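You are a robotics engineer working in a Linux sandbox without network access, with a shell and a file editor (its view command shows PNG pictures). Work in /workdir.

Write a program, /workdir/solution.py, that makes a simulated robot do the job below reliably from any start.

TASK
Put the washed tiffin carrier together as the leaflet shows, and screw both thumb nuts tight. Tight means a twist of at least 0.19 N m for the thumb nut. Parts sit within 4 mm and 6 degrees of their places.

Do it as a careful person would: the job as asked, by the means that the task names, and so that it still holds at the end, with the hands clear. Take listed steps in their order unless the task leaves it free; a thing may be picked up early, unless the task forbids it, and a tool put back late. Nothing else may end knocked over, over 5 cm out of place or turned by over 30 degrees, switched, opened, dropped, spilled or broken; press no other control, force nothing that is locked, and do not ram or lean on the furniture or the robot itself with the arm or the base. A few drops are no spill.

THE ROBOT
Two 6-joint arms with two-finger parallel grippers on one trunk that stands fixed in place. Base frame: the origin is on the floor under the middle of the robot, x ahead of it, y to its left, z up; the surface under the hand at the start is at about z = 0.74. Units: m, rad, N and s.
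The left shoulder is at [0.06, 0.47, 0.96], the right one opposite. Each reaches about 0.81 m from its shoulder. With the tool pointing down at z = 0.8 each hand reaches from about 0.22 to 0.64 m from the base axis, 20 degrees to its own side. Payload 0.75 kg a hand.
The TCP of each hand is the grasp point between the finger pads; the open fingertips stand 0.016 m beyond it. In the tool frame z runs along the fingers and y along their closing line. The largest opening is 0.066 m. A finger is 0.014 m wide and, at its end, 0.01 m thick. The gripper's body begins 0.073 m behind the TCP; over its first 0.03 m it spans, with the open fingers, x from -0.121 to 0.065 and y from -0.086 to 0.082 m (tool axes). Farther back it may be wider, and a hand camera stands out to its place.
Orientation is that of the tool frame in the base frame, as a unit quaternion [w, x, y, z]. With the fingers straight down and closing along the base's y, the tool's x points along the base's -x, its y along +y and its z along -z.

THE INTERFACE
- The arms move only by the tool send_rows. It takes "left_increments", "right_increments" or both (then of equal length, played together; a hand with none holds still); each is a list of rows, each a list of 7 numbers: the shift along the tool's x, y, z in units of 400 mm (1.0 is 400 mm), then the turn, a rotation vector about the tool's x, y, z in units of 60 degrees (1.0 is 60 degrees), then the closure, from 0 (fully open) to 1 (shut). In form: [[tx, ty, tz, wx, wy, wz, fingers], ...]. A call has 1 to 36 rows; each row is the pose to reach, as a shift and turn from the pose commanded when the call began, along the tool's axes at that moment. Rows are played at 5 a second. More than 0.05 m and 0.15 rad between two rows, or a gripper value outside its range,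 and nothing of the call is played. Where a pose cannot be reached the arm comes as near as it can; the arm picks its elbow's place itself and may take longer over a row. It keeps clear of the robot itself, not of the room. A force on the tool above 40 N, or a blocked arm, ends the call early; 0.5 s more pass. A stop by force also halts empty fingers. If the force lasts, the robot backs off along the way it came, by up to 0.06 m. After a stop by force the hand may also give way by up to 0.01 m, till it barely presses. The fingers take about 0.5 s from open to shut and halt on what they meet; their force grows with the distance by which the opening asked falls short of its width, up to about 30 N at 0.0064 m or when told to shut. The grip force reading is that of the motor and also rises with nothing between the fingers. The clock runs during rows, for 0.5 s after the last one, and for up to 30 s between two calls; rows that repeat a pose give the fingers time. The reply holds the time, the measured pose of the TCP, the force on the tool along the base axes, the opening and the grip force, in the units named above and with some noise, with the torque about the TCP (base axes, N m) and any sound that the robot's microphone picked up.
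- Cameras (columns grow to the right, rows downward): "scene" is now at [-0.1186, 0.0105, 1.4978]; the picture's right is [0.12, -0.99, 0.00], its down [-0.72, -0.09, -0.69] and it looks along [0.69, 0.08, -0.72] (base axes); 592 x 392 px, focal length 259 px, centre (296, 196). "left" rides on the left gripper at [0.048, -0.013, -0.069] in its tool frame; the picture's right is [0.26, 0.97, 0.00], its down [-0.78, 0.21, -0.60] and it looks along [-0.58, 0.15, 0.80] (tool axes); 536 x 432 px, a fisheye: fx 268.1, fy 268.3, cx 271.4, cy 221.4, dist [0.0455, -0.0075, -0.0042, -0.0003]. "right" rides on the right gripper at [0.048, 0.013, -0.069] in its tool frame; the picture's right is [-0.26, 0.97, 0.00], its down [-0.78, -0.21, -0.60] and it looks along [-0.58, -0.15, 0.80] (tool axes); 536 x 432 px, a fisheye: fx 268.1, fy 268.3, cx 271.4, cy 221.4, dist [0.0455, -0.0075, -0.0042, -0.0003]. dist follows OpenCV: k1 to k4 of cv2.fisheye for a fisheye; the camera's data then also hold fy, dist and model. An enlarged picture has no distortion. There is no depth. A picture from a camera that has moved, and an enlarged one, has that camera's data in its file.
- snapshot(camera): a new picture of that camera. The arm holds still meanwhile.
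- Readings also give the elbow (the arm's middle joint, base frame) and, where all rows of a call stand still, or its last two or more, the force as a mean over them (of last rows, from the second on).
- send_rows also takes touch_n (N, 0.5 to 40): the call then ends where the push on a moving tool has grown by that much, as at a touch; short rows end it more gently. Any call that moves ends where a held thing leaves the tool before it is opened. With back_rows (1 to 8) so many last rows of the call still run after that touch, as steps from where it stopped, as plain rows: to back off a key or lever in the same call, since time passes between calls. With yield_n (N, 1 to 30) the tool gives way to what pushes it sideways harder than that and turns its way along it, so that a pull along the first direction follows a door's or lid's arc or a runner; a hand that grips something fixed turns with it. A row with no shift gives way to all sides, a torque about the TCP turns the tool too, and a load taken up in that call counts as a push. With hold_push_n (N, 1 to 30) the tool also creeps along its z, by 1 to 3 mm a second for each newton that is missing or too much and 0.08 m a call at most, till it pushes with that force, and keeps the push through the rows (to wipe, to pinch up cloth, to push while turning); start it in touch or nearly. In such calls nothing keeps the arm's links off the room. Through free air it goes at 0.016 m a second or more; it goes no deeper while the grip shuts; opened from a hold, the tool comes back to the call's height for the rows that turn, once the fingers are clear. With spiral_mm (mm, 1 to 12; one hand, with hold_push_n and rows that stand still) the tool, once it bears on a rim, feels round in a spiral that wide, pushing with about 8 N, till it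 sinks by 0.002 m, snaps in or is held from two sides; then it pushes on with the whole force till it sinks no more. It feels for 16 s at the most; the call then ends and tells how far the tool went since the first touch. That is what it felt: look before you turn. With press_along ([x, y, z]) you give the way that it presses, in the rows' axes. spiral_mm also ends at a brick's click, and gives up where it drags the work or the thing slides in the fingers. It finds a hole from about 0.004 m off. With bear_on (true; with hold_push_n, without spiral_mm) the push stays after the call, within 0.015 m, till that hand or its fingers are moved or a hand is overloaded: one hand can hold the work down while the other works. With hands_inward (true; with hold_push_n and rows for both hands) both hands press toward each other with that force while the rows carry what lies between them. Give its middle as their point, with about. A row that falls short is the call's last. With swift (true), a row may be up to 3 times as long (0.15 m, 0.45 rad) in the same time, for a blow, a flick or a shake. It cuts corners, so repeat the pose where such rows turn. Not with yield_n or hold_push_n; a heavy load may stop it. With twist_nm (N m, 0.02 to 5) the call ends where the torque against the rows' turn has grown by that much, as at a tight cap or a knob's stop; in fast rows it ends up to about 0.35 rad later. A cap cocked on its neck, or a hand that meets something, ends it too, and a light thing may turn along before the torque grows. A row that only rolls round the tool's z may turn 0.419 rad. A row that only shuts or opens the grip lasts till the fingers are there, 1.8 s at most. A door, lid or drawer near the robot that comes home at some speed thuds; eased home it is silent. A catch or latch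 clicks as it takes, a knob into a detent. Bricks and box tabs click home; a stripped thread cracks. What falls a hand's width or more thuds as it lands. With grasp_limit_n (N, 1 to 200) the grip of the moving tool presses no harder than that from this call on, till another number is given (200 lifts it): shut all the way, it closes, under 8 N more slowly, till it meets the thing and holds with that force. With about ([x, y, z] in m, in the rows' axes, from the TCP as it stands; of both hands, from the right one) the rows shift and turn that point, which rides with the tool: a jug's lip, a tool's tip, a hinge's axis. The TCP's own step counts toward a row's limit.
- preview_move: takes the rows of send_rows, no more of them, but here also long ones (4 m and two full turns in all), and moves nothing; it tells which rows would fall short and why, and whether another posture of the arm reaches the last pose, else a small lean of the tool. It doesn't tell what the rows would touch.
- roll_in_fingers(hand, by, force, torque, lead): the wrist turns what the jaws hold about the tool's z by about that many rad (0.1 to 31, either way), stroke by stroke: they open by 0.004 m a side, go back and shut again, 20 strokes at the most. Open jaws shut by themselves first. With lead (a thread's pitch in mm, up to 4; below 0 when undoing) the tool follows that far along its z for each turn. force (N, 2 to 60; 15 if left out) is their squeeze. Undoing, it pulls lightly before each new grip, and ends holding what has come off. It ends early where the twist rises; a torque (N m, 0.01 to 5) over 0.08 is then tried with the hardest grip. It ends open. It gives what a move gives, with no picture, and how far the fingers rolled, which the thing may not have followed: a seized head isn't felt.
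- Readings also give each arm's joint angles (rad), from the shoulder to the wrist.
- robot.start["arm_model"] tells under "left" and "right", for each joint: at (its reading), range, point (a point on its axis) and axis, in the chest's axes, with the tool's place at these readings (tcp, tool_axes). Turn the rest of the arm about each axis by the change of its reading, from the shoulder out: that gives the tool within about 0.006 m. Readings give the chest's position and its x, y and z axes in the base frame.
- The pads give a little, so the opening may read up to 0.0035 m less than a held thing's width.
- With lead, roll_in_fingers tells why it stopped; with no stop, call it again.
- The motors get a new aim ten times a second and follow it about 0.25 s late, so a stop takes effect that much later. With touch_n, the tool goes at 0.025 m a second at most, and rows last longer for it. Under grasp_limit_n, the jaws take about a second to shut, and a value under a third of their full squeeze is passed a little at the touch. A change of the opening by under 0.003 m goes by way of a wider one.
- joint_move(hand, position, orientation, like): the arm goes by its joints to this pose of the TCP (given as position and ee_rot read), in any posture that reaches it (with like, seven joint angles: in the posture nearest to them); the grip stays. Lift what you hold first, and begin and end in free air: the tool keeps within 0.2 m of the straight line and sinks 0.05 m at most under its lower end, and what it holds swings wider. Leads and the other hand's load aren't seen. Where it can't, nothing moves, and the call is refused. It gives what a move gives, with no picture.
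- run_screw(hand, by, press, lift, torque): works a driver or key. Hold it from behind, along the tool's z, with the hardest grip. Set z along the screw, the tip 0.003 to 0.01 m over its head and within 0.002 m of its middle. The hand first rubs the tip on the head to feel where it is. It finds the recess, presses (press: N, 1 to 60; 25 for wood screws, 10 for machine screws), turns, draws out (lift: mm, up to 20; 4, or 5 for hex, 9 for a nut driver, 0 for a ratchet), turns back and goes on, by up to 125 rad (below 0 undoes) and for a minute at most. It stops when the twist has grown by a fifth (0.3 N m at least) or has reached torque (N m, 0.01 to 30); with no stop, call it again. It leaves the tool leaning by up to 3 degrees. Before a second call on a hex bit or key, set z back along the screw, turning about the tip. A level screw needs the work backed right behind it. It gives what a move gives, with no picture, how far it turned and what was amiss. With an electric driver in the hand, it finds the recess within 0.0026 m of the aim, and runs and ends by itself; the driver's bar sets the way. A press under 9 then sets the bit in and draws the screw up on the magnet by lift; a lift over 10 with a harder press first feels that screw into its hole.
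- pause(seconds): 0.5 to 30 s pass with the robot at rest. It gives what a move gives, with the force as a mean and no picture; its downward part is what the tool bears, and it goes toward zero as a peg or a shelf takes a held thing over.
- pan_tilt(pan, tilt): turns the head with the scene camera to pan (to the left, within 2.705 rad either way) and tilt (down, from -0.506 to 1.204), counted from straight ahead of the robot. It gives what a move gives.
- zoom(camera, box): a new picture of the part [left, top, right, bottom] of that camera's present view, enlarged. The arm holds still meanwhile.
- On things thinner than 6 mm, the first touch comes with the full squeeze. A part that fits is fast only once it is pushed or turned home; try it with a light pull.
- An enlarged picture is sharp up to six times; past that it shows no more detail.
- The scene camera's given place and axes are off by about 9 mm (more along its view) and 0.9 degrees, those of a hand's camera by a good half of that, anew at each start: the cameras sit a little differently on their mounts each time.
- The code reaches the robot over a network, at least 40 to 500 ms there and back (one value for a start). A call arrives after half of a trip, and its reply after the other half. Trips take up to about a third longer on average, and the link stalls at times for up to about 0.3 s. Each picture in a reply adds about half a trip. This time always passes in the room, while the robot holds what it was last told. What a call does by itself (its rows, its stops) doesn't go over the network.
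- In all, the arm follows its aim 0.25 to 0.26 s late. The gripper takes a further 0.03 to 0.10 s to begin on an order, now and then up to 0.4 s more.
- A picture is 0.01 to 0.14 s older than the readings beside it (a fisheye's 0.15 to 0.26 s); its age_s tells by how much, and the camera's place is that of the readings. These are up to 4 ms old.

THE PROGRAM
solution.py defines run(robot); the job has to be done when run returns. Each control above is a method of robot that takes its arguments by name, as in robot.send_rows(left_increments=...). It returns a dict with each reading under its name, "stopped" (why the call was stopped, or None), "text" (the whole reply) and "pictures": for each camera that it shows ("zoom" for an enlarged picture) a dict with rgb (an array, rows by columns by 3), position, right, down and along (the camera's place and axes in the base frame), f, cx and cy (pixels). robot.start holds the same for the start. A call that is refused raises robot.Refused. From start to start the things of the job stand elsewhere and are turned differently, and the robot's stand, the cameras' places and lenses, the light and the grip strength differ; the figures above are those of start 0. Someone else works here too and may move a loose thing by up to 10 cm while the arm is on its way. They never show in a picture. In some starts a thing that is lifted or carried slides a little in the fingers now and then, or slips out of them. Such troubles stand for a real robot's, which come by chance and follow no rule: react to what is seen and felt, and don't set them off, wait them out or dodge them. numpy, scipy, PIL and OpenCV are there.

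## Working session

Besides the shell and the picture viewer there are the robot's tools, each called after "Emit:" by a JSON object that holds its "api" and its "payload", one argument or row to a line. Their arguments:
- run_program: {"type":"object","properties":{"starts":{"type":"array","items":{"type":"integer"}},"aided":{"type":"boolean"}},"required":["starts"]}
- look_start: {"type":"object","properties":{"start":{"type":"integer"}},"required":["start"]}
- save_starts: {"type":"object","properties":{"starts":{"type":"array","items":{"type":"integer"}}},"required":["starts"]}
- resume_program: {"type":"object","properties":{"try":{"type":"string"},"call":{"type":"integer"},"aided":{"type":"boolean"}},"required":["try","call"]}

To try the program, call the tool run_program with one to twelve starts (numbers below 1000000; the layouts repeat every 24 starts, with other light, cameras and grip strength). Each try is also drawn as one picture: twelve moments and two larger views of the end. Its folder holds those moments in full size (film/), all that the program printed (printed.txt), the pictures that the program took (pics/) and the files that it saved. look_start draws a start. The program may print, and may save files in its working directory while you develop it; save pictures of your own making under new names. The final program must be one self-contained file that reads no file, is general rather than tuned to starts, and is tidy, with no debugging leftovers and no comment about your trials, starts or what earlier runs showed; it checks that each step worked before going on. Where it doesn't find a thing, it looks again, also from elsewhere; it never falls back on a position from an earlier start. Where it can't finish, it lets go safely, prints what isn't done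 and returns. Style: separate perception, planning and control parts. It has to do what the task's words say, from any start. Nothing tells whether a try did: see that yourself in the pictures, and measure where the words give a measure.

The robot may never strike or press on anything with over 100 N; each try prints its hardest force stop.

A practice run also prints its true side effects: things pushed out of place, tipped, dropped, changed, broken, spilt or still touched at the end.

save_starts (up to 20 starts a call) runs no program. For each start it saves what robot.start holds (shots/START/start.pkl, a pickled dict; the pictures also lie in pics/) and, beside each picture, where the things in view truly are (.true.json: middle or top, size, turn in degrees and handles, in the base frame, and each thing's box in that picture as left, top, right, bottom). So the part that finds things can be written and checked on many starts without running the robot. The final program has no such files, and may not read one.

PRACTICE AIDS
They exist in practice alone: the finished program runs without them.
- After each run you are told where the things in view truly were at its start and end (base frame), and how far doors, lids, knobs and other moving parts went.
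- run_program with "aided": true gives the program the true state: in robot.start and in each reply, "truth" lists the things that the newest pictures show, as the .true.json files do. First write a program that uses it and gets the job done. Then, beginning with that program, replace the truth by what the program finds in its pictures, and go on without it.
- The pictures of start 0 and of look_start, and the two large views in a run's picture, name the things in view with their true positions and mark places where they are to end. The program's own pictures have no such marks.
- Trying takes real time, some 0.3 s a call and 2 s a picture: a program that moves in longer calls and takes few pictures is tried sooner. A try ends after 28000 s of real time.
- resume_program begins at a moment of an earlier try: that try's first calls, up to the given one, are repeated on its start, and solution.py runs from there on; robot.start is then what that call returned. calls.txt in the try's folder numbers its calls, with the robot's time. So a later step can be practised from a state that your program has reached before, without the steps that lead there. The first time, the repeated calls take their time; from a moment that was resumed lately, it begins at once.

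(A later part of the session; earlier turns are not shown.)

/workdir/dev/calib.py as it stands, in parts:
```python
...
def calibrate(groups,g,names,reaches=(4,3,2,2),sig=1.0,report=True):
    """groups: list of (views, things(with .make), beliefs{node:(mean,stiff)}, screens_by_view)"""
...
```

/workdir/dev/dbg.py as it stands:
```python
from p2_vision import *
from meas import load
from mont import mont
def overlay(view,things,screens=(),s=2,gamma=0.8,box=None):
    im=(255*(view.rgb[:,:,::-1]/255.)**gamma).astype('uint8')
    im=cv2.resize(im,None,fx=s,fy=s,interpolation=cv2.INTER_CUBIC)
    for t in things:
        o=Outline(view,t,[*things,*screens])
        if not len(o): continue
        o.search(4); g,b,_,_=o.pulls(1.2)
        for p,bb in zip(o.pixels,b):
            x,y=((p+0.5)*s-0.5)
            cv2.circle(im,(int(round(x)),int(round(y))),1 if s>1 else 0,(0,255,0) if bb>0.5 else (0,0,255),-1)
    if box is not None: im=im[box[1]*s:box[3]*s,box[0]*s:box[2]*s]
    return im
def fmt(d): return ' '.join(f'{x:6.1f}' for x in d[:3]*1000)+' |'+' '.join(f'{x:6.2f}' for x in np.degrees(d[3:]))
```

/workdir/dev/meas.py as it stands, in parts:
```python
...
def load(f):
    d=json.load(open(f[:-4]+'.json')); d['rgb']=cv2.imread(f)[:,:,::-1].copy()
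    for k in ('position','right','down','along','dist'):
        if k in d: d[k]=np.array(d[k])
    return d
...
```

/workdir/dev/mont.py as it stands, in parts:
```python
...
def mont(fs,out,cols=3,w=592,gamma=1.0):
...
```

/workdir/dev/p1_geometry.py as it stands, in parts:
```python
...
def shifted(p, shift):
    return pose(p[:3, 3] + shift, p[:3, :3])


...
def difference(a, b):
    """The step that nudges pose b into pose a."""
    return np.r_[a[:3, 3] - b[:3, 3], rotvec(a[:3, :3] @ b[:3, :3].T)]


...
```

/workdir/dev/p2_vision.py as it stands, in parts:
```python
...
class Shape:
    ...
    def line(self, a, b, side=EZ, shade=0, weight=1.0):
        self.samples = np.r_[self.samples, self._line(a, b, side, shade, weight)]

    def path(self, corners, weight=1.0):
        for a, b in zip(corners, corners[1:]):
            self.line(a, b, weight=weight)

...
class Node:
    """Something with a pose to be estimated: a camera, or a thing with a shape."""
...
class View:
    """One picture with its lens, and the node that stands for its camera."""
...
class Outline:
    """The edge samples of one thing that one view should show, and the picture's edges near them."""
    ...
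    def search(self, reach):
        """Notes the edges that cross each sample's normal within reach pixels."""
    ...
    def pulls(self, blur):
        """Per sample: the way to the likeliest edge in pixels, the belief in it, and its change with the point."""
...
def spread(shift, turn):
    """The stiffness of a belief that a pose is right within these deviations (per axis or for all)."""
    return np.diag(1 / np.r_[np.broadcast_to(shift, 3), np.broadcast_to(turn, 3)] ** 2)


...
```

View /workdir/tmp/a.png

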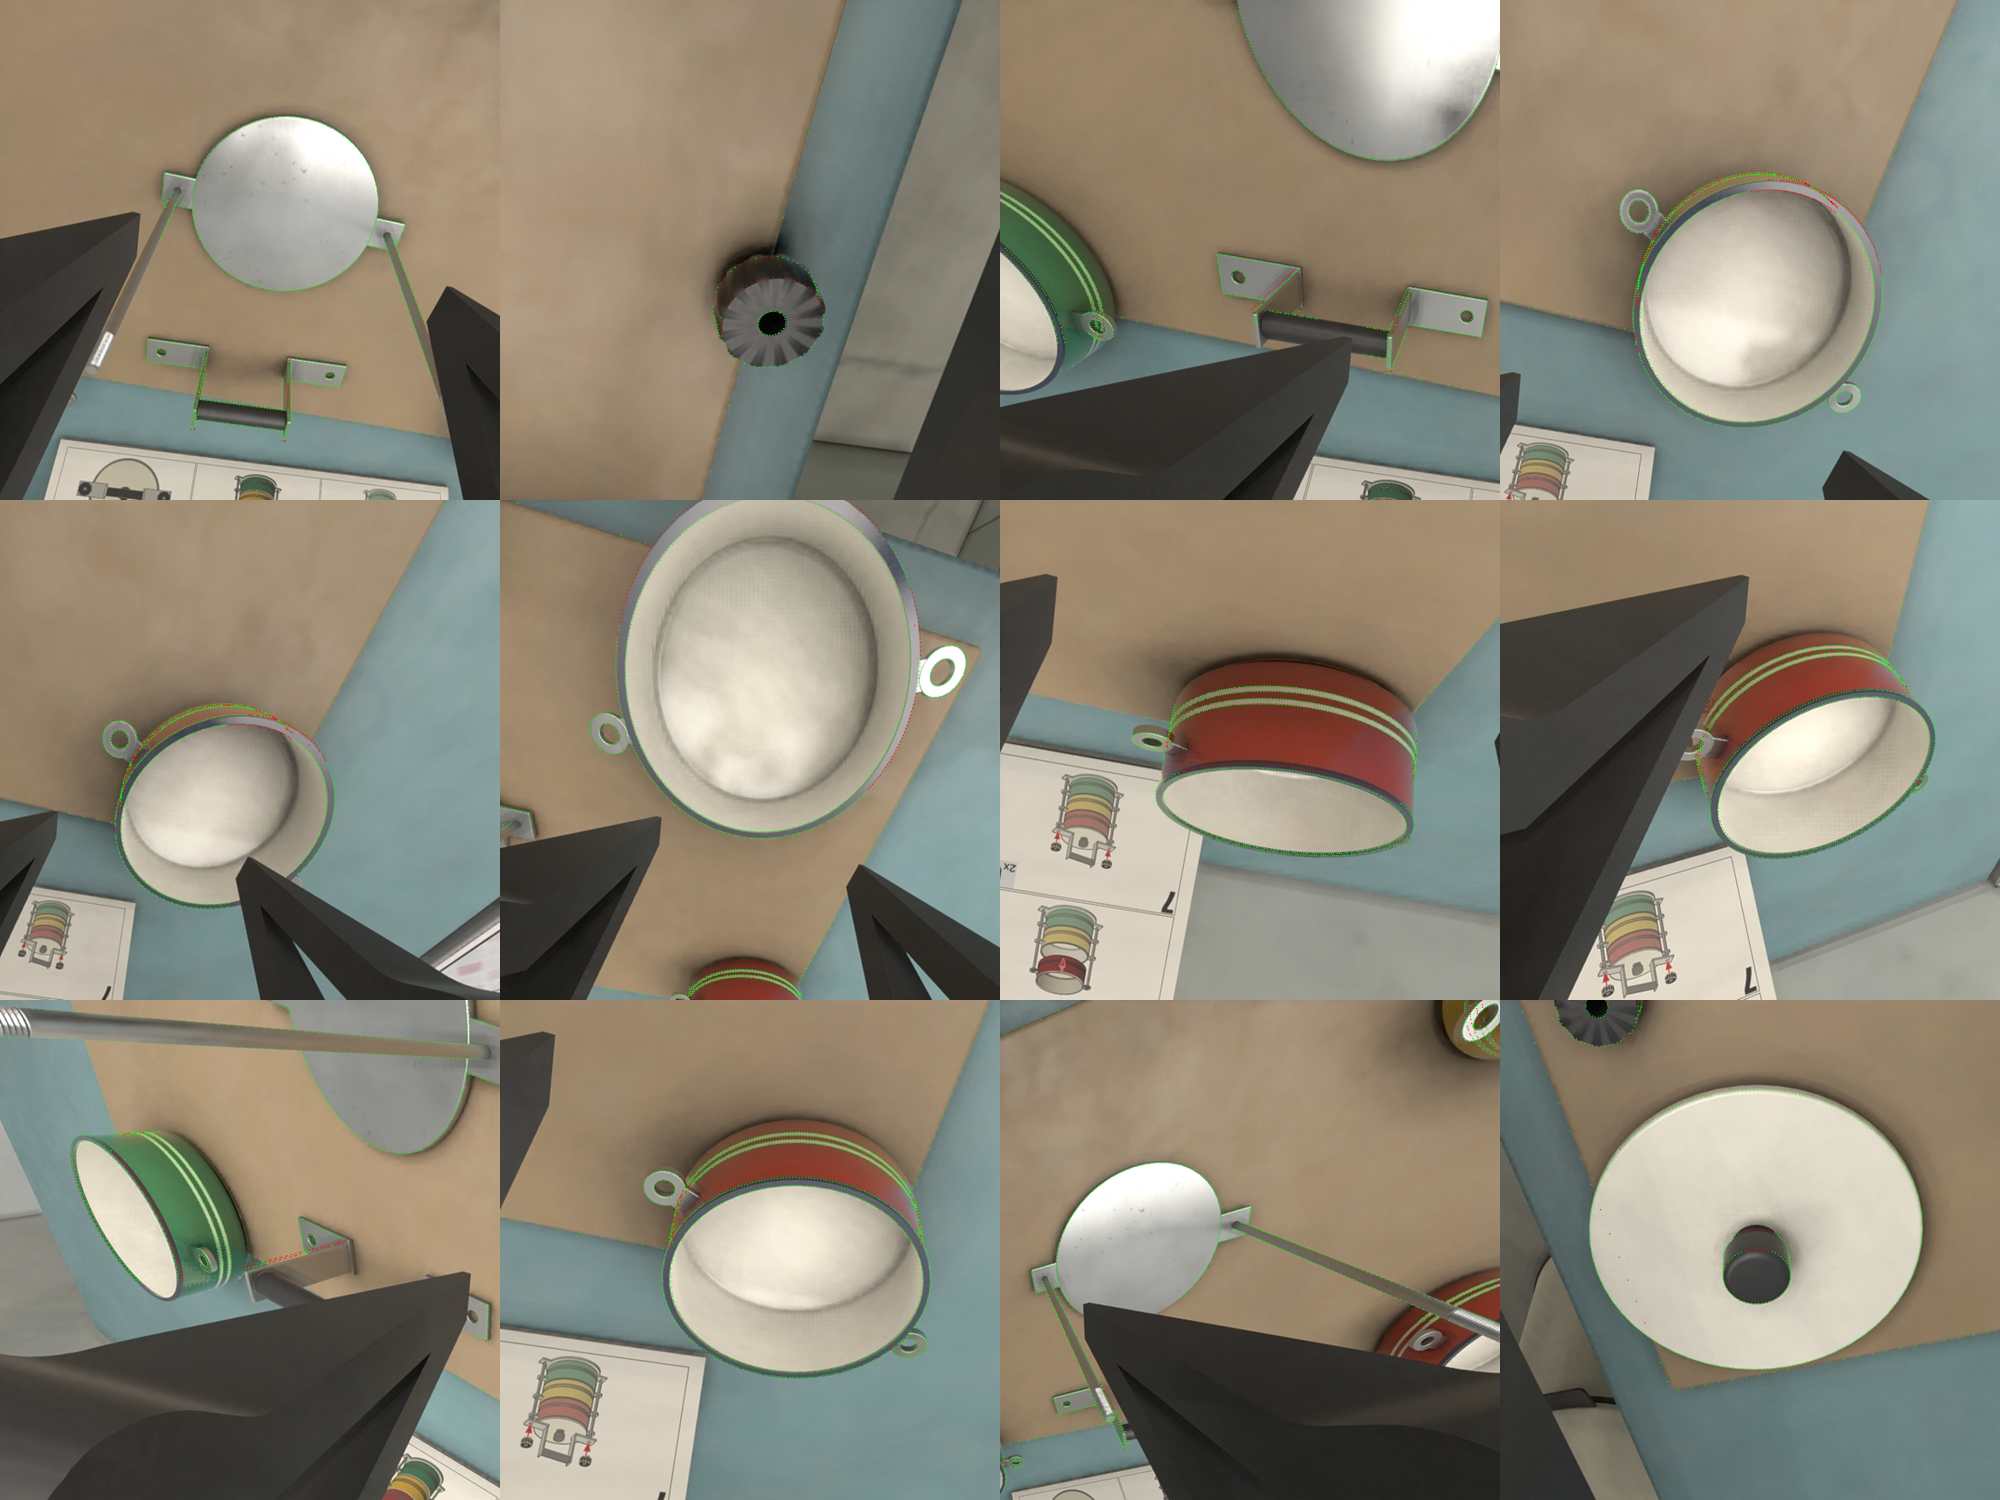

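```bash
cd /workdir
cat > tmp/cal4.py <<'EOF'
import sys,pickle,glob; sys.path.insert(0,'dev')
from calib import *
g=dict(ax=4.9,ay=1.5,az=20,bx=-4.9,by=1.2,cx=-26.6,cy=6.4,dx=15.4,dy=16.3,ey=1.2)
def mk(w,h):
    def fingers(g,S=Shape):
        sh=S()
        A=P(g['ax'],g['ay'],g['az']);B=P(g['bx'],g['by'],g['az']);C=P(g['cx'],g['cy'],-43);D=P(g['dx'],g['dy'],-23)
        for s in (1,-1):
            f=lambda p:np.array([p[0],s*(p[1]+w/2),p[2]])
            sh.line(f(A),f(A+(D-A)*(0.9 if w>0.03 else 0.7)),side=[0,s,0],shade=1)
            if w>0.02:
                sh.line(f(B),f(C),side=[0,-s,0],shade=1)
            if w>0.04: sh.line(f(P(g['ax'],g['ey'],g['az'])),f(B),side=[0,-s,0],shade=1)
        return sh
    return fingers
groups=[]; 
for s in (0,3,19,22):
    D=pickle.load(open(f'runs/008_start{s}/data.pkl','rb')); C=pickle.load(open(f'tmp/cal_{s}.pkl','rb'))
    for h in ('left','right'):
        c=Node(C['mount'][h]); V=[];T=[]
        for d in [d for d in D if d['cam']==h][:4]:
            v=View(d['pics'][0],c); t=Node(np.eye(4)); t.make=mk(d['last'][h+'_gripper_width'],h); t.only=v; V.append(v); T.append(t); v.h=h
        groups.append((V,T,{c:(MOUNT[h],spread(.004,.4*DEG))},lambda v:[]))
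pp=pickle.load(open('tmp/fing.pkl','rb')); k=0
for s in range(24):
    for h in ('left','right'):
        c=Node(shifted(pp[k][1],[0,0,0.004])); k+=1
        v=View(load(f'shots/{s}/pics/000_{h}.png'),c); t=Node(np.eye(4)); t.make=mk(0.066,h); v.h=h
        groups.append(([v],[t],{c:(MOUNT[h],spread(.004,.4*DEG))},lambda v:[]))
g=calibrate(groups,g,list(g),reaches=(5,3,2,2),sig=5)
for h in MOUNT:
    d=np.array([difference(G_[0][0].camera.pose,MOUNT[h]) for G_ in groups if G_[0][0].h==h]); print(h,fmt(d.mean(0)),fmt(d.std(0)))
for V,T,b,_ in groups[:8]:
    r=[]
    for v,t in zip(V,T):
        o=Outline(v,t,[]); o.search(3); gp,bl,_,_=o.pulls(1); r.append(np.sqrt((gp**2*bl).sum()/bl.sum()))
    print(fmt(difference(V[0].camera.pose,MOUNT[V[0].h])),np.round(r,2))
V,T,_,_=groups[1]
mont([overlay(v,[t],box=(0,120,536,432)) for v,t in zip(V,T)],'tmp/a.png',2,800)
EOF
time python3 tmp/cal4.py
```

```text
ax=6.45, ay=1.54, az=17.26, bx=-3.40, by=-0.10, cx=-25.13, cy=5.96, dx=14.60, dy=19.36, ey=-0.00
ax=6.36, ay=1.98, az=17.21, bx=-3.38, by=-0.11, cx=-25.24, cy=6.01, dx=14.39, dy=19.79, ey=-0.06
ax=6.36, ay=2.01, az=17.16, bx=-3.37, by=-0.11, cx=-25.23, cy=6.01, dx=14.38, dy=19.76, ey=-0.07
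ax=6.35, ay=2.01, az=17.15, bx=-3.38, by=-0.11, cx=-25.22, cy=6.01, dx=14.38, dy=19.75, ey=-0.06
right   -0.5    0.1    0.5 | -0.02  -0.02   0.11    3.9    4.0    5.5 |  0.26   0.23   0.32
left    0.5   -0.2   -0.4 | -0.06   0.02   0.02    4.4    2.9    3.4 |  0.37   0.31   0.27
   4.0   -4.7   -0.4 |  0.47  -0.11   0.40 [0.1  0.4  0.12 0.16]
   1.4    0.4    6.6 |  0.07   0.44   0.10 [0.17 0.13 0.16 0.17]
   4.8   -3.2   -4.6 | -0.49   0.25   0.10 [0.26 0.18 0.21 0.2 ]
   6.0    3.4   -7.2 | -0.30   0.11   0.55 [0.11 0.15 0.34 0.14]
   0.4   -1.0    2.2 |  0.53   0.34  -0.46 [0.14 0.15 0.15 0.19]
  -6.7   -2.3   11.8 | -0.24   0.09   0.08 [0.21 0.2  0.12 0.19]
   1.4    0.5   -1.5 |  0.37   0.02  -0.07 [0.17 0.24 0.36 0.22]
   4.4    5.4   -4.0 |  0.39   0.22   0.25 [0.11 0.29 0.09 0.14]
real	0m9.307s
user	0m8.860s
sys	0m0.583s
```

```bash
cd /workdir; ls; ls dev; cat solution.py
```

```text
dev
pics
runs
shots
solution.py
start0
tmp
__pycache__
base.py
calib.py
dbg.py
kin.py
meas.py
mont.py
p1_geometry.py
p2_vision.py
shapes_param.py
import sys,os; sys.path.insert(0,'/workdir/dev')
from base import *
from kin import *
def run(robot):
    b=B(robot); D=[]
    T=robot.start['truth']; sc=robot.start['pictures']['scene']
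    fr=[t for t in T if 'frame' in t['name']][0]['centre']
    for h,s in (('left',1),('right',-1)):
        p=b.pose(h)[0]; b.to(h,[p[0],p[1],1.02],DOWN); b.to(h,[0.3,s*0.62,1.02],DOWN)
    for t in T:
        if t['name'] in ('carrier frame','food tin','tin lid','carrying handle'):
            k=1.3 if 'frame' in t['name'] else 1
            D.append(dict(cam='scene',pics=[b.zoom_at('scene',sc,t['centre'],(k*49,k*32.5))],truth=T))
    def look(h,zooms=()):
        r=robot.snapshot(camera=h); pic=r['pictures'][h]
        D.append(dict(cam=h,pics=[pic]+[b.zoom_at(h,pic,x,s) for x,s in zooms],truth=r['truth'],last={k:v for k,v in b.last.items() if k.startswith(h)},cmd=b.cmd[h]))
    for h,s in (('left',1),('right',-1)):
        K=Kin(robot.start['arm_model'][h])
        b.to(h,[0.36,s*0.3,1.0],DOWN)
        for g in (0.3,0.6,0.9,0):
            b.rel(h,[0,0,0],g=g,hold=3); look(h)
        rng=np.random.RandomState(1)
        for yaw in (0,0.8,1.6,-0.8,-1.6,0):
            b.to(h,[0.36,s*0.3,1.0],Rz(yaw)@DOWN); look(h)
        for p,yaw,tilt in (([0.3,s*0.05,0.99],0,[0,0,0]),([0.3,s*0.05,0.99],s*1.5,[0,0,0]),([0.45,s*0.15,0.99],0,[0,0,0]),([0.52,s*0.3,0.99],0,[0,0,0]),([0.52,s*0.3,0.88],0,[0,0,0]),
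                           ([0.3,s*0.3,0.88],0,[0,0,0]),([0.3,s*0.3,0.88],0,[0,-0.5,0]),([0.4,s*0.3,0.9],0,[0.5,0,0]),([0.4,s*0.3,0.9],0,[-0.5,0,0]),([0.36,s*0.3,1.0],0,[0,0,0])):
            R=rv(tilt)@Rz(yaw)@DOWN
            b.to(h,p,R)
            eye=np.array(p)+R@[0.048,0,-0.069]; al=R@[-0.4,0,0.9]
            c=[t for t in T if t['name'] in ('carrier frame','food tin','tin lid','carrying handle','thumb nut')]
            c.sort(key=lambda t:-((np.array(t['centre'])-eye)@al)/np.linalg.norm(np.array(t['centre'])-eye))
            d=np.linalg.norm(np.array(c[0]['centre'])-eye)
            look(h,[(c[0]['centre'],float(np.clip(268*(c[0]['size'][0]*0.55+0.02)/d,45,150)))])
        b.to(h,[0.3,s*0.62,1.02],DOWN)
    pickle.dump(D,open('data.pkl','wb'))
```

```bash
cd /workdir/dev; cat p1_geometry.py p2_vision.py
```

```text
import cv2
import numpy as np
from scipy.spatial.transform import Rotation

# ======================================================================================
# Rigid-body helpers. A pose is a 4 x 4 matrix; lengths are in m and angles in rad.
# ======================================================================================

MM = 0.001
DEG = np.pi / 180
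EX, EY, EZ = np.eye(3)


def rot(vector):
    return Rotation.from_rotvec(vector).as_matrix()


def rotvec(matrix):
    return Rotation.from_matrix(matrix[:3, :3]).as_rotvec()


def pose(position=(0, 0, 0), rotation=np.eye(3)):
    result = np.eye(4)
    result[:3, :3], result[:3, 3] = rotation, position
    return result


def upright(x, y, z, yaw=0.0):
    return pose((x, y, z), rot(EZ * yaw))


def inverse(p):
    return pose(-p[:3, :3].T @ p[:3, 3], p[:3, :3].T)


def apply(p, points):
    return np.asarray(points) @ p[:3, :3].T + p[:3, 3]


def shifted(p, shift):
    return pose(p[:3, 3] + shift, p[:3, :3])


def nudged(p, step):
    """The pose shifted by step[:3] and turned about its own origin by step[3:], in base axes."""
    return pose(p[:3, 3] + step[:3], rot(step[3:]) @ p[:3, :3])


def difference(a, b):
    """The step that nudges pose b into pose a."""
    return np.r_[a[:3, 3] - b[:3, 3], rotvec(a[:3, :3] @ b[:3, :3].T)]


def blend(a, b, share):
    return nudged(a, share * difference(b, a))


def orthonormal(matrix):
    u, _, vt = np.linalg.svd(matrix)
    return u @ vt


def unit(v):
    return v / (np.linalg.norm(v, axis=-1, keepdims=True) + 1e-12)


def norm(v):
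    return float(np.linalg.norm(v))


def yaw_of(p):
    return float(np.arctan2(p[1, 0], p[0, 0]))


def tilt_of(p):
    return float(np.arccos(np.clip(p[2, 2], -1, 1)))


def wrap(angle, period=2 * np.pi):
    return (angle + period / 2) % period - period / 2


def heading(angle):
    return np.array([np.cos(angle), np.sin(angle), 0.0])
from p1_geometry import *  #DEV
from scipy.spatial import ConvexHull

# ======================================================================================
# Perception 1: edge models of rigid things, fitted to any number of pictures at once.
# ======================================================================================


class Shape:
    """The edges that a thing shows and the solids with which it hides things, in its own frame.

    An edge sample has a point, a tangent, a direction to one of its sides, a weight, and a
    shade: +1 if the picture gets brighter toward that side, -1 if darker, 0 if either may be.
    """

    def __init__(self, spacing=1.0 * MM):
        self.spacing = spacing
        self.samples = np.zeros((0, 11))
        self.limbs, self.walls, self.discs, self.hulls = [], [], [], []

    @staticmethod
    def _rows(points, tangents, sides, shade, weight):
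        n = len(points)
        return np.c_[points, np.broadcast_to(tangents, (n, 3)), np.broadcast_to(sides, (n, 3)),
                     np.full(n, shade), np.full(n, weight)]

    def _line(self, a, b, side, shade, weight):
        a, b = np.asarray(a, float), np.asarray(b, float)
        n = max(2, int(norm(b - a) / self.spacing))
        return self._rows(a + np.outer((np.arange(n) + 0.5) / n, b - a), unit(b - a), side, shade, weight)

    def line(self, a, b, side=EZ, shade=0, weight=1.0):
        self.samples = np.r_[self.samples, self._line(a, b, side, shade, weight)]

    def path(self, corners, weight=1.0):
        for a, b in zip(corners, corners[1:]):
            self.line(a, b, weight=weight)

    def circle(self, centre, radius, shade=0, weight=1.0, arc=(0, 2 * np.pi), side=None):
        n = max(16, int(radius * (arc[1] - arc[0]) / self.spacing))
        angle = arc[0] + (np.arange(n) + 0.5) / n * (arc[1] - arc[0])
        out = np.c_[np.cos(angle), np.sin(angle), np.zeros(n)]
        rows = self._rows(centre + radius * out, np.cross(EZ, out), out if side is None else side, shade, weight)
        self.samples = np.r_[self.samples, rows]

    def limb(self, a, b, radius, shade=0, weight=1.0):
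        """The two outlines of a round bar, which depend on where it is seen from."""
        self.limbs.append((np.asarray(a, float), np.asarray(b, float), radius, shade, weight))

    def cylinder(self, centre, radius, low, high, lid=True):
        self.walls.append((np.asarray(centre, float), radius, low, high))
        self.discs += [(np.asarray(centre, float), radius, z) for z in ((low, high) if lid else (low,))]

    def hull(self, corners):
        self.hulls.append(np.unique(ConvexHull(corners).equations.round(7), axis=0))

    def box(self, low, high):
        self.hull([(x, y, z) for x in (low[0], high[0]) for y in (low[1], high[1]) for z in (low[2], high[2])])

    def edges(self, eye):
        rows = [self.samples]
        for a, b, radius, shade, weight in self.limbs:
            axis = unit(b - a)
            toward = eye - a - axis * ((eye - a) @ axis)
            sine = min(radius / norm(toward), 0.99)
            for sign in (1, -1):
                out = unit(toward) * sine + sign * np.cross(axis, unit(toward)) * np.sqrt(1 - sine ** 2)
                rows.append(self._line(a + radius * out, b + radius * out, out, shade, weight))
        return np.concatenate(rows)

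    def hides(self, eye, points):
        """Which of the points lie behind a solid as seen from the eye."""
        ray = points - eye
        end = 1 - 0.8 * MM / np.linalg.norm(ray, axis=1)
        hidden = np.zeros(len(points), bool)
        with np.errstate(divide="ignore", invalid="ignore"):
            for centre, radius, low, high in self.walls:
                start = eye[:2] - centre
                a, b = (ray[:, :2] ** 2).sum(1), ray[:, :2] @ start
                root = np.sqrt(b * b - a * (start @ start - radius ** 2))
                for t in ((-b - root) / a, (-b + root) / a):
                    z = eye[2] + t * ray[:, 2]
                    hidden |= (t > 0) & (t < end) & (z > low) & (z < high)
            for centre, radius, z in self.discs:
                t = (z - eye[2]) / ray[:, 2]
                spot = eye[:2] - centre + t[:, None] * ray[:, :2]
                hidden |= (t > 0) & (t < end) & ((spot ** 2).sum(1) < radius ** 2)
            for planes in self.hulls:
                slope = ray @ planes[:, :3].T
                t = -(planes[:, :3] @ eye + planes[:, 3]) / slope
                enter = np.where(slope < 0, t, 0).max(1).clip(0)
                leave = np.where(slope >= 0, t, 1).min(1)
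                hidden |= enter < np.minimum(leave, end)
        return hidden


class Node:
    """Something with a pose to be estimated: a camera, or a thing with a shape."""

    def __init__(self, place, shape=None):
        self.pose, self.shape = place, shape


class View:
    """One picture with its lens, and the node that stands for its camera."""

    def __init__(self, picture, camera=None):
        self.rgb = np.asarray(picture["rgb"])
        self.given = pose(picture["position"], orthonormal(np.c_[picture["right"], picture["down"], picture["along"]]))
        self.camera = camera or Node(self.given)
        self.focal = np.array([picture["f"], picture.get("fy", picture["f"])])
        self.centre = np.array([picture["cx"], picture["cy"]]) - 0.5
        self.fisheye = np.asarray(picture["dist"], float) if picture.get("model") == "fisheye" else None
        self.size = np.array(self.rgb.shape[1::-1])
        self.image = cv2.GaussianBlur(self.rgb.astype(np.float32), (0, 0), 0.7)
        self._maps = {}

    @property
    def eye(self):
        return self.camera.pose[:3, 3]

    def pixels(self, local):
        """Picture places of points that are given in the camera's frame."""
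        if self.fisheye is None:
            return self.centre + self.focal * local[..., :2] / np.maximum(local[..., 2:], 1e-4)
        radius = np.linalg.norm(local[..., :2], axis=-1, keepdims=True) + 1e-9
        angle = np.minimum(np.arctan2(radius, local[..., 2:]), 1.4)
        bent = angle * np.polyval(np.r_[self.fisheye[::-1], 1], angle ** 2)
        return self.centre + self.focal * local[..., :2] * bent / radius

    def project(self, points):
        return self.pixels(apply(inverse(self.camera.pose), points))

    def rays(self, pixels):
        flat = (np.asarray(pixels, float) - self.centre) / self.focal
        if self.fisheye is not None:
            bent = np.linalg.norm(flat, axis=-1, keepdims=True) + 1e-9
            angle = bent
            for _ in range(6):
                angle = bent / np.polyval(np.r_[self.fisheye[::-1], 1], angle ** 2)
            flat = flat / bent * np.tan(np.minimum(angle, 1.5))
        return unit(np.concatenate([flat, np.ones(flat.shape[:-1] + (1,))], -1)) @ self.camera.pose[:3, :3].T

    def on_level(self, pixels, height):
        rays = self.rays(pixels)
        return self.eye + rays * ((height - self.eye[2]) / np.minimum(rays[..., 2:], -1e-3))

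    def contains(self, pixels, margin=3):
        inside = ((pixels > margin) & (pixels < self.size - 1 - margin)).all(-1)
        if self.fisheye is not None:
            inside &= np.linalg.norm((pixels - self.centre) / self.focal, axis=-1) < 1.08
        return inside

    def scale(self, point):
        """Pixels per metre at that point."""
        return self.focal[0] / norm(point - self.eye)

    def colours(self, pixels):
        grid = np.asarray(pixels, np.float32)
        flat = grid.reshape(-1, grid.shape[-2], 2)
        found = cv2.remap(self.image, flat, None, cv2.INTER_LINEAR, borderMode=cv2.BORDER_REPLICATE)
        return found.reshape(grid.shape[:-1] + (3,))

    def edge_maps(self, slack):
        """How well each pixel bears out an edge within slack pixels: [shade known, direction, row, column]."""
        slack = int(round(slack))
        if slack not in self._maps:
            smooth = cv2.GaussianBlur(self.image, (0, 0), 0.7)
            gx, gy = (cv2.Sobel(smooth, cv2.CV_32F, *order) / 8 for order in ((1, 0), (0, 1)))
            xx, xy, yy = (gx * gx).sum(2), (gx * gy).sum(2), (gy * gy).sum(2)
            total = xx + yy + 1e-3
            strength = total / (total + EDGE_FLOOR ** 2)
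            disc = cv2.getStructuringElement(cv2.MORPH_ELLIPSE, (2 * slack + 1,) * 2)
            maps = np.zeros((2, DIRECTIONS) + total.shape, np.float32)
            spread = lambda m: cv2.GaussianBlur(cv2.dilate(m, disc), (0, 0), 0.5 + 0.5 * slack)
            for k in range(DIRECTIONS // 2):
                c, s = (np.float32(v) for v in heading(2 * np.pi * k / DIRECTIONS)[:2])
                along = strength * ((c * c * xx + 2 * c * s * xy + s * s * yy) / total) ** 8
                rising = c * gx.sum(2) + s * gy.sum(2) > 0
                maps[0, k] = maps[0, k + DIRECTIONS // 2] = spread(along)
                maps[1, k], maps[1, k + DIRECTIONS // 2] = spread(along * rising), spread(along * ~rising)
            self._maps = {slack: maps}
        return self._maps[slack]


EDGE_FLOOR = 5.0        # colour change per pixel at which an edge counts by half
DIRECTIONS = 24


class Outline:
    """The edge samples of one thing that one view should show, and the picture's edges near them."""

    def __init__(self, view, thing, screens, gap=3.0):
        self.view, self.thing = view, thing
        rows = thing.shape.edges(apply(inverse(thing.pose), view.eye))
        pixels = view.project(apply(thing.pose, rows[:, :3]))
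        travelled = np.cumsum(np.r_[0, np.linalg.norm(np.diff(pixels, axis=0), axis=1).clip(0, gap)])
        rows = rows[view.contains(pixels) & (np.diff(np.floor(travelled / gap + 1e-6), prepend=-1) > 0)]
        world = apply(thing.pose, rows[:, :3])
        hidden = np.zeros(len(rows), bool)
        for screen in {thing, *screens} if len(rows) else ():
            back = inverse(screen.pose)
            hidden |= screen.shape.hides(apply(back, view.eye), apply(back, world))
        self.rows = rows[~hidden]
        self.weight = self.rows[:, 10]
        self.pixels, self.normals, self.shade = self.seen_at(inverse(view.camera.pose) @ thing.pose)

    def __len__(self):
        return len(self.rows)

    def seen_at(self, relative):
        """Pixels, edge normals and expected shading for one or many poses of the thing in the camera's frame."""
        turn = np.swapaxes(relative[..., :3, :3], -1, -2)
        points = self.rows[:, :3] @ turn + relative[..., None, :3, 3]
        pixels = self.view.pixels(points)
        along, aside = (self.view.pixels(points + 1e-4 * self.rows[:, k:k + 3] @ turn) - pixels for k in (3, 6))
        normals = unit(along[..., ::-1] * [1, -1])
        return pixels, normals, self.rows[:, 9] * np.sign((aside * normals).sum(-1))

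    def scores(self, relatives, slack):
        """The share of the outline that the picture bears out, for each of the poses."""
        maps, result = self.view.edge_maps(slack), []
        for chunk in np.array_split(relatives, 1 + len(relatives) * len(self) // 200000):
            pixels, normals, shade = self.seen_at(chunk)
            angle = np.arctan2(normals[..., 1], normals[..., 0]) + np.pi * (shade < 0)
            direction = np.round(angle / (2 * np.pi) * DIRECTIONS).astype(int) % DIRECTIONS
            u, v = np.moveaxis(np.round(pixels).clip(0, self.view.size - 1).astype(int), -1, 0)
            found = np.where(self.view.contains(pixels), maps[(shade != 0).astype(int), direction, v, u], 0.2)
            result.append(found @ self.weight / (self.weight.sum() + 1e-9))
        return np.concatenate(result)

    def search(self, reach):
        """Notes the edges that cross each sample's normal within reach pixels."""
        steps = np.arange(-np.ceil(reach) - 2, np.ceil(reach) + 2.1, 0.5)
        across = self.pixels[:, None] + steps[:, None] * self.normals[:, None]
        aside = self.normals[:, None, ::-1] * [1, -1]
        profile = sum(self.view.colours(across + k * aside) for k in (-1.2, 0, 1.2)) / 3
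        change = profile[:, 2:] - profile[:, :-2]
        slope = np.linalg.norm(change, axis=2)
        left, middle, right = slope[:, :-2], slope[:, 1:-1], slope[:, 2:]
        peak = (middle >= left) & (middle > right) & (change[:, 1:-1].sum(2) * self.shade[:, None] >= 0)
        self.offsets = steps[2:-2] + 0.25 * (left - right) / np.minimum(left - 2 * middle + right, -1e-6) * peak
        best = (middle * peak).max(1, keepdims=True)
        self.strength = peak * middle ** 2 / (middle ** 2 + EDGE_FLOOR ** 2 + 0.1 * best ** 2)

    def pulls(self, blur):
        """Per sample: the way to the likeliest edge in pixels, the belief in it, and its change with the point."""
        back = inverse(self.view.camera.pose)
        world = apply(self.thing.pose, self.rows[:, :3])
        local = apply(back, world)
        pixels = self.view.pixels(local)
        gap = self.offsets - ((pixels - self.pixels) * self.normals).sum(1)[:, None]
        likely = self.strength * np.exp(-0.5 * (gap / blur) ** 2)
        total = likely.sum(1)
        gradient = np.stack([((self.view.pixels(local + 1e-5 * axis) - pixels) * self.normals).sum(1) / 1e-5
                             for axis in back[:3, :3].T], 1)
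        return (likely * gap).sum(1) / (total + 1e-9), total / (total + 0.15), gradient, world

    def support(self, blur=1.2):
        """The share of the outline that has an edge of the picture right on it."""
        if not len(self):
            return 0.0
        self.search(3 * blur)
        return float(self.pulls(blur)[1] @ self.weight / self.weight.sum())


def spread(shift, turn):
    """The stiffness of a belief that a pose is right within these deviations (per axis or for all)."""
    return np.diag(1 / np.r_[np.broadcast_to(shift, 3), np.broadcast_to(turn, 3)] ** 2)


def adjust(views, things, beliefs, screens=(), reaches=(8, 4, 2)):
    """Moves the nodes in beliefs, {node: stiffness}, till the things' edges lie on those of the pictures.

    Returns each node's covariance.
    """
    slots = {node: slice(6 * i, 6 * i + 6) for i, node in enumerate(beliefs)}
    before = {node: node.pose for node in beliefs}
    for reach in reaches:
        outlines = [Outline(view, thing, [*things, *screens]) for view in views for thing in things
                    if thing in slots or view.camera in slots]
        outlines = [outline for outline in outlines if len(outline)]
        for outline in outlines:
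            outline.search(reach * 1.5)
        for blur in np.maximum(reach * np.array([0.6, 0.5, 0.4, 0.33, 0.33]), 0.8):
            normal, pull = np.zeros((6 * len(slots),) * 2), np.zeros(6 * len(slots))
            for node, slot in slots.items():
                normal[slot, slot] = beliefs[node]
                pull[slot] = beliefs[node] @ difference(before[node], node.pose)
            for outline in outlines:
                gap, belief, gradient, world = outline.pulls(blur)
                jacobian = np.zeros((len(gap), len(pull)))
                for node, sign in ((outline.thing, 1), (outline.view.camera, -1)):
                    if node in slots:
                        jacobian[:, slots[node]] = sign * np.c_[gradient, np.cross(world - node.pose[:3, 3], gradient)]
                noise = blur ** 2 + (0.4 * MM) ** 2 * (gradient ** 2).sum(1)
                weighted = jacobian.T * (outline.weight * belief / noise)
                normal += weighted @ jacobian
                pull += weighted @ gap
            step = np.linalg.solve(normal, pull)
            for node, slot in slots.items():
                node.pose = nudged(node.pose, step[slot])
    covariance = np.linalg.inv(normal)
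    return {node: covariance[slot, slot] for node, slot in slots.items()}


def grid(*axes):
    """All steps that combine the given values along the six axes of a nudge."""
    return np.stack(np.meshgrid(*[np.atleast_1d(a).astype(float) for a in axes], indexing="ij"), -1).reshape(-1, 6)


def span(half, step):
    return np.arange(-int(half / step), int(half / step) + 1) * step


def nudged_all(place, steps):
    result = np.tile(np.eye(4), (len(steps), 1, 1))
    result[:, :3, :3], result[:, :3, 3] = rot(steps[:, 3:]) @ place[:3, :3], place[:3, 3] + steps[:, :3]
    return result


def best_step(views, things, node, steps, slack, screens=(), penalty=0.0):
    """Moves the node, a thing or a camera, by the step that fits the pictures best; returns that score."""
    places = nudged_all(node.pose, steps)
    total, weight = np.zeros(len(steps)), 1e-9
    for view in views:
        for thing in things:
            outline = Outline(view, thing, [*things, *screens], gap=max(4.0, 1.5 * slack))
            if len(outline):
                relative = (inverse(view.camera.pose) @ places if thing is node else np.linalg.inv(places) @ thing.pose)
                total += outline.scores(relative, slack) * outline.weight.sum()
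                weight += outline.weight.sum()
    best = np.argmax(total / weight - penalty)
    node.pose = places[best]
    return float(total[best] / weight)
```

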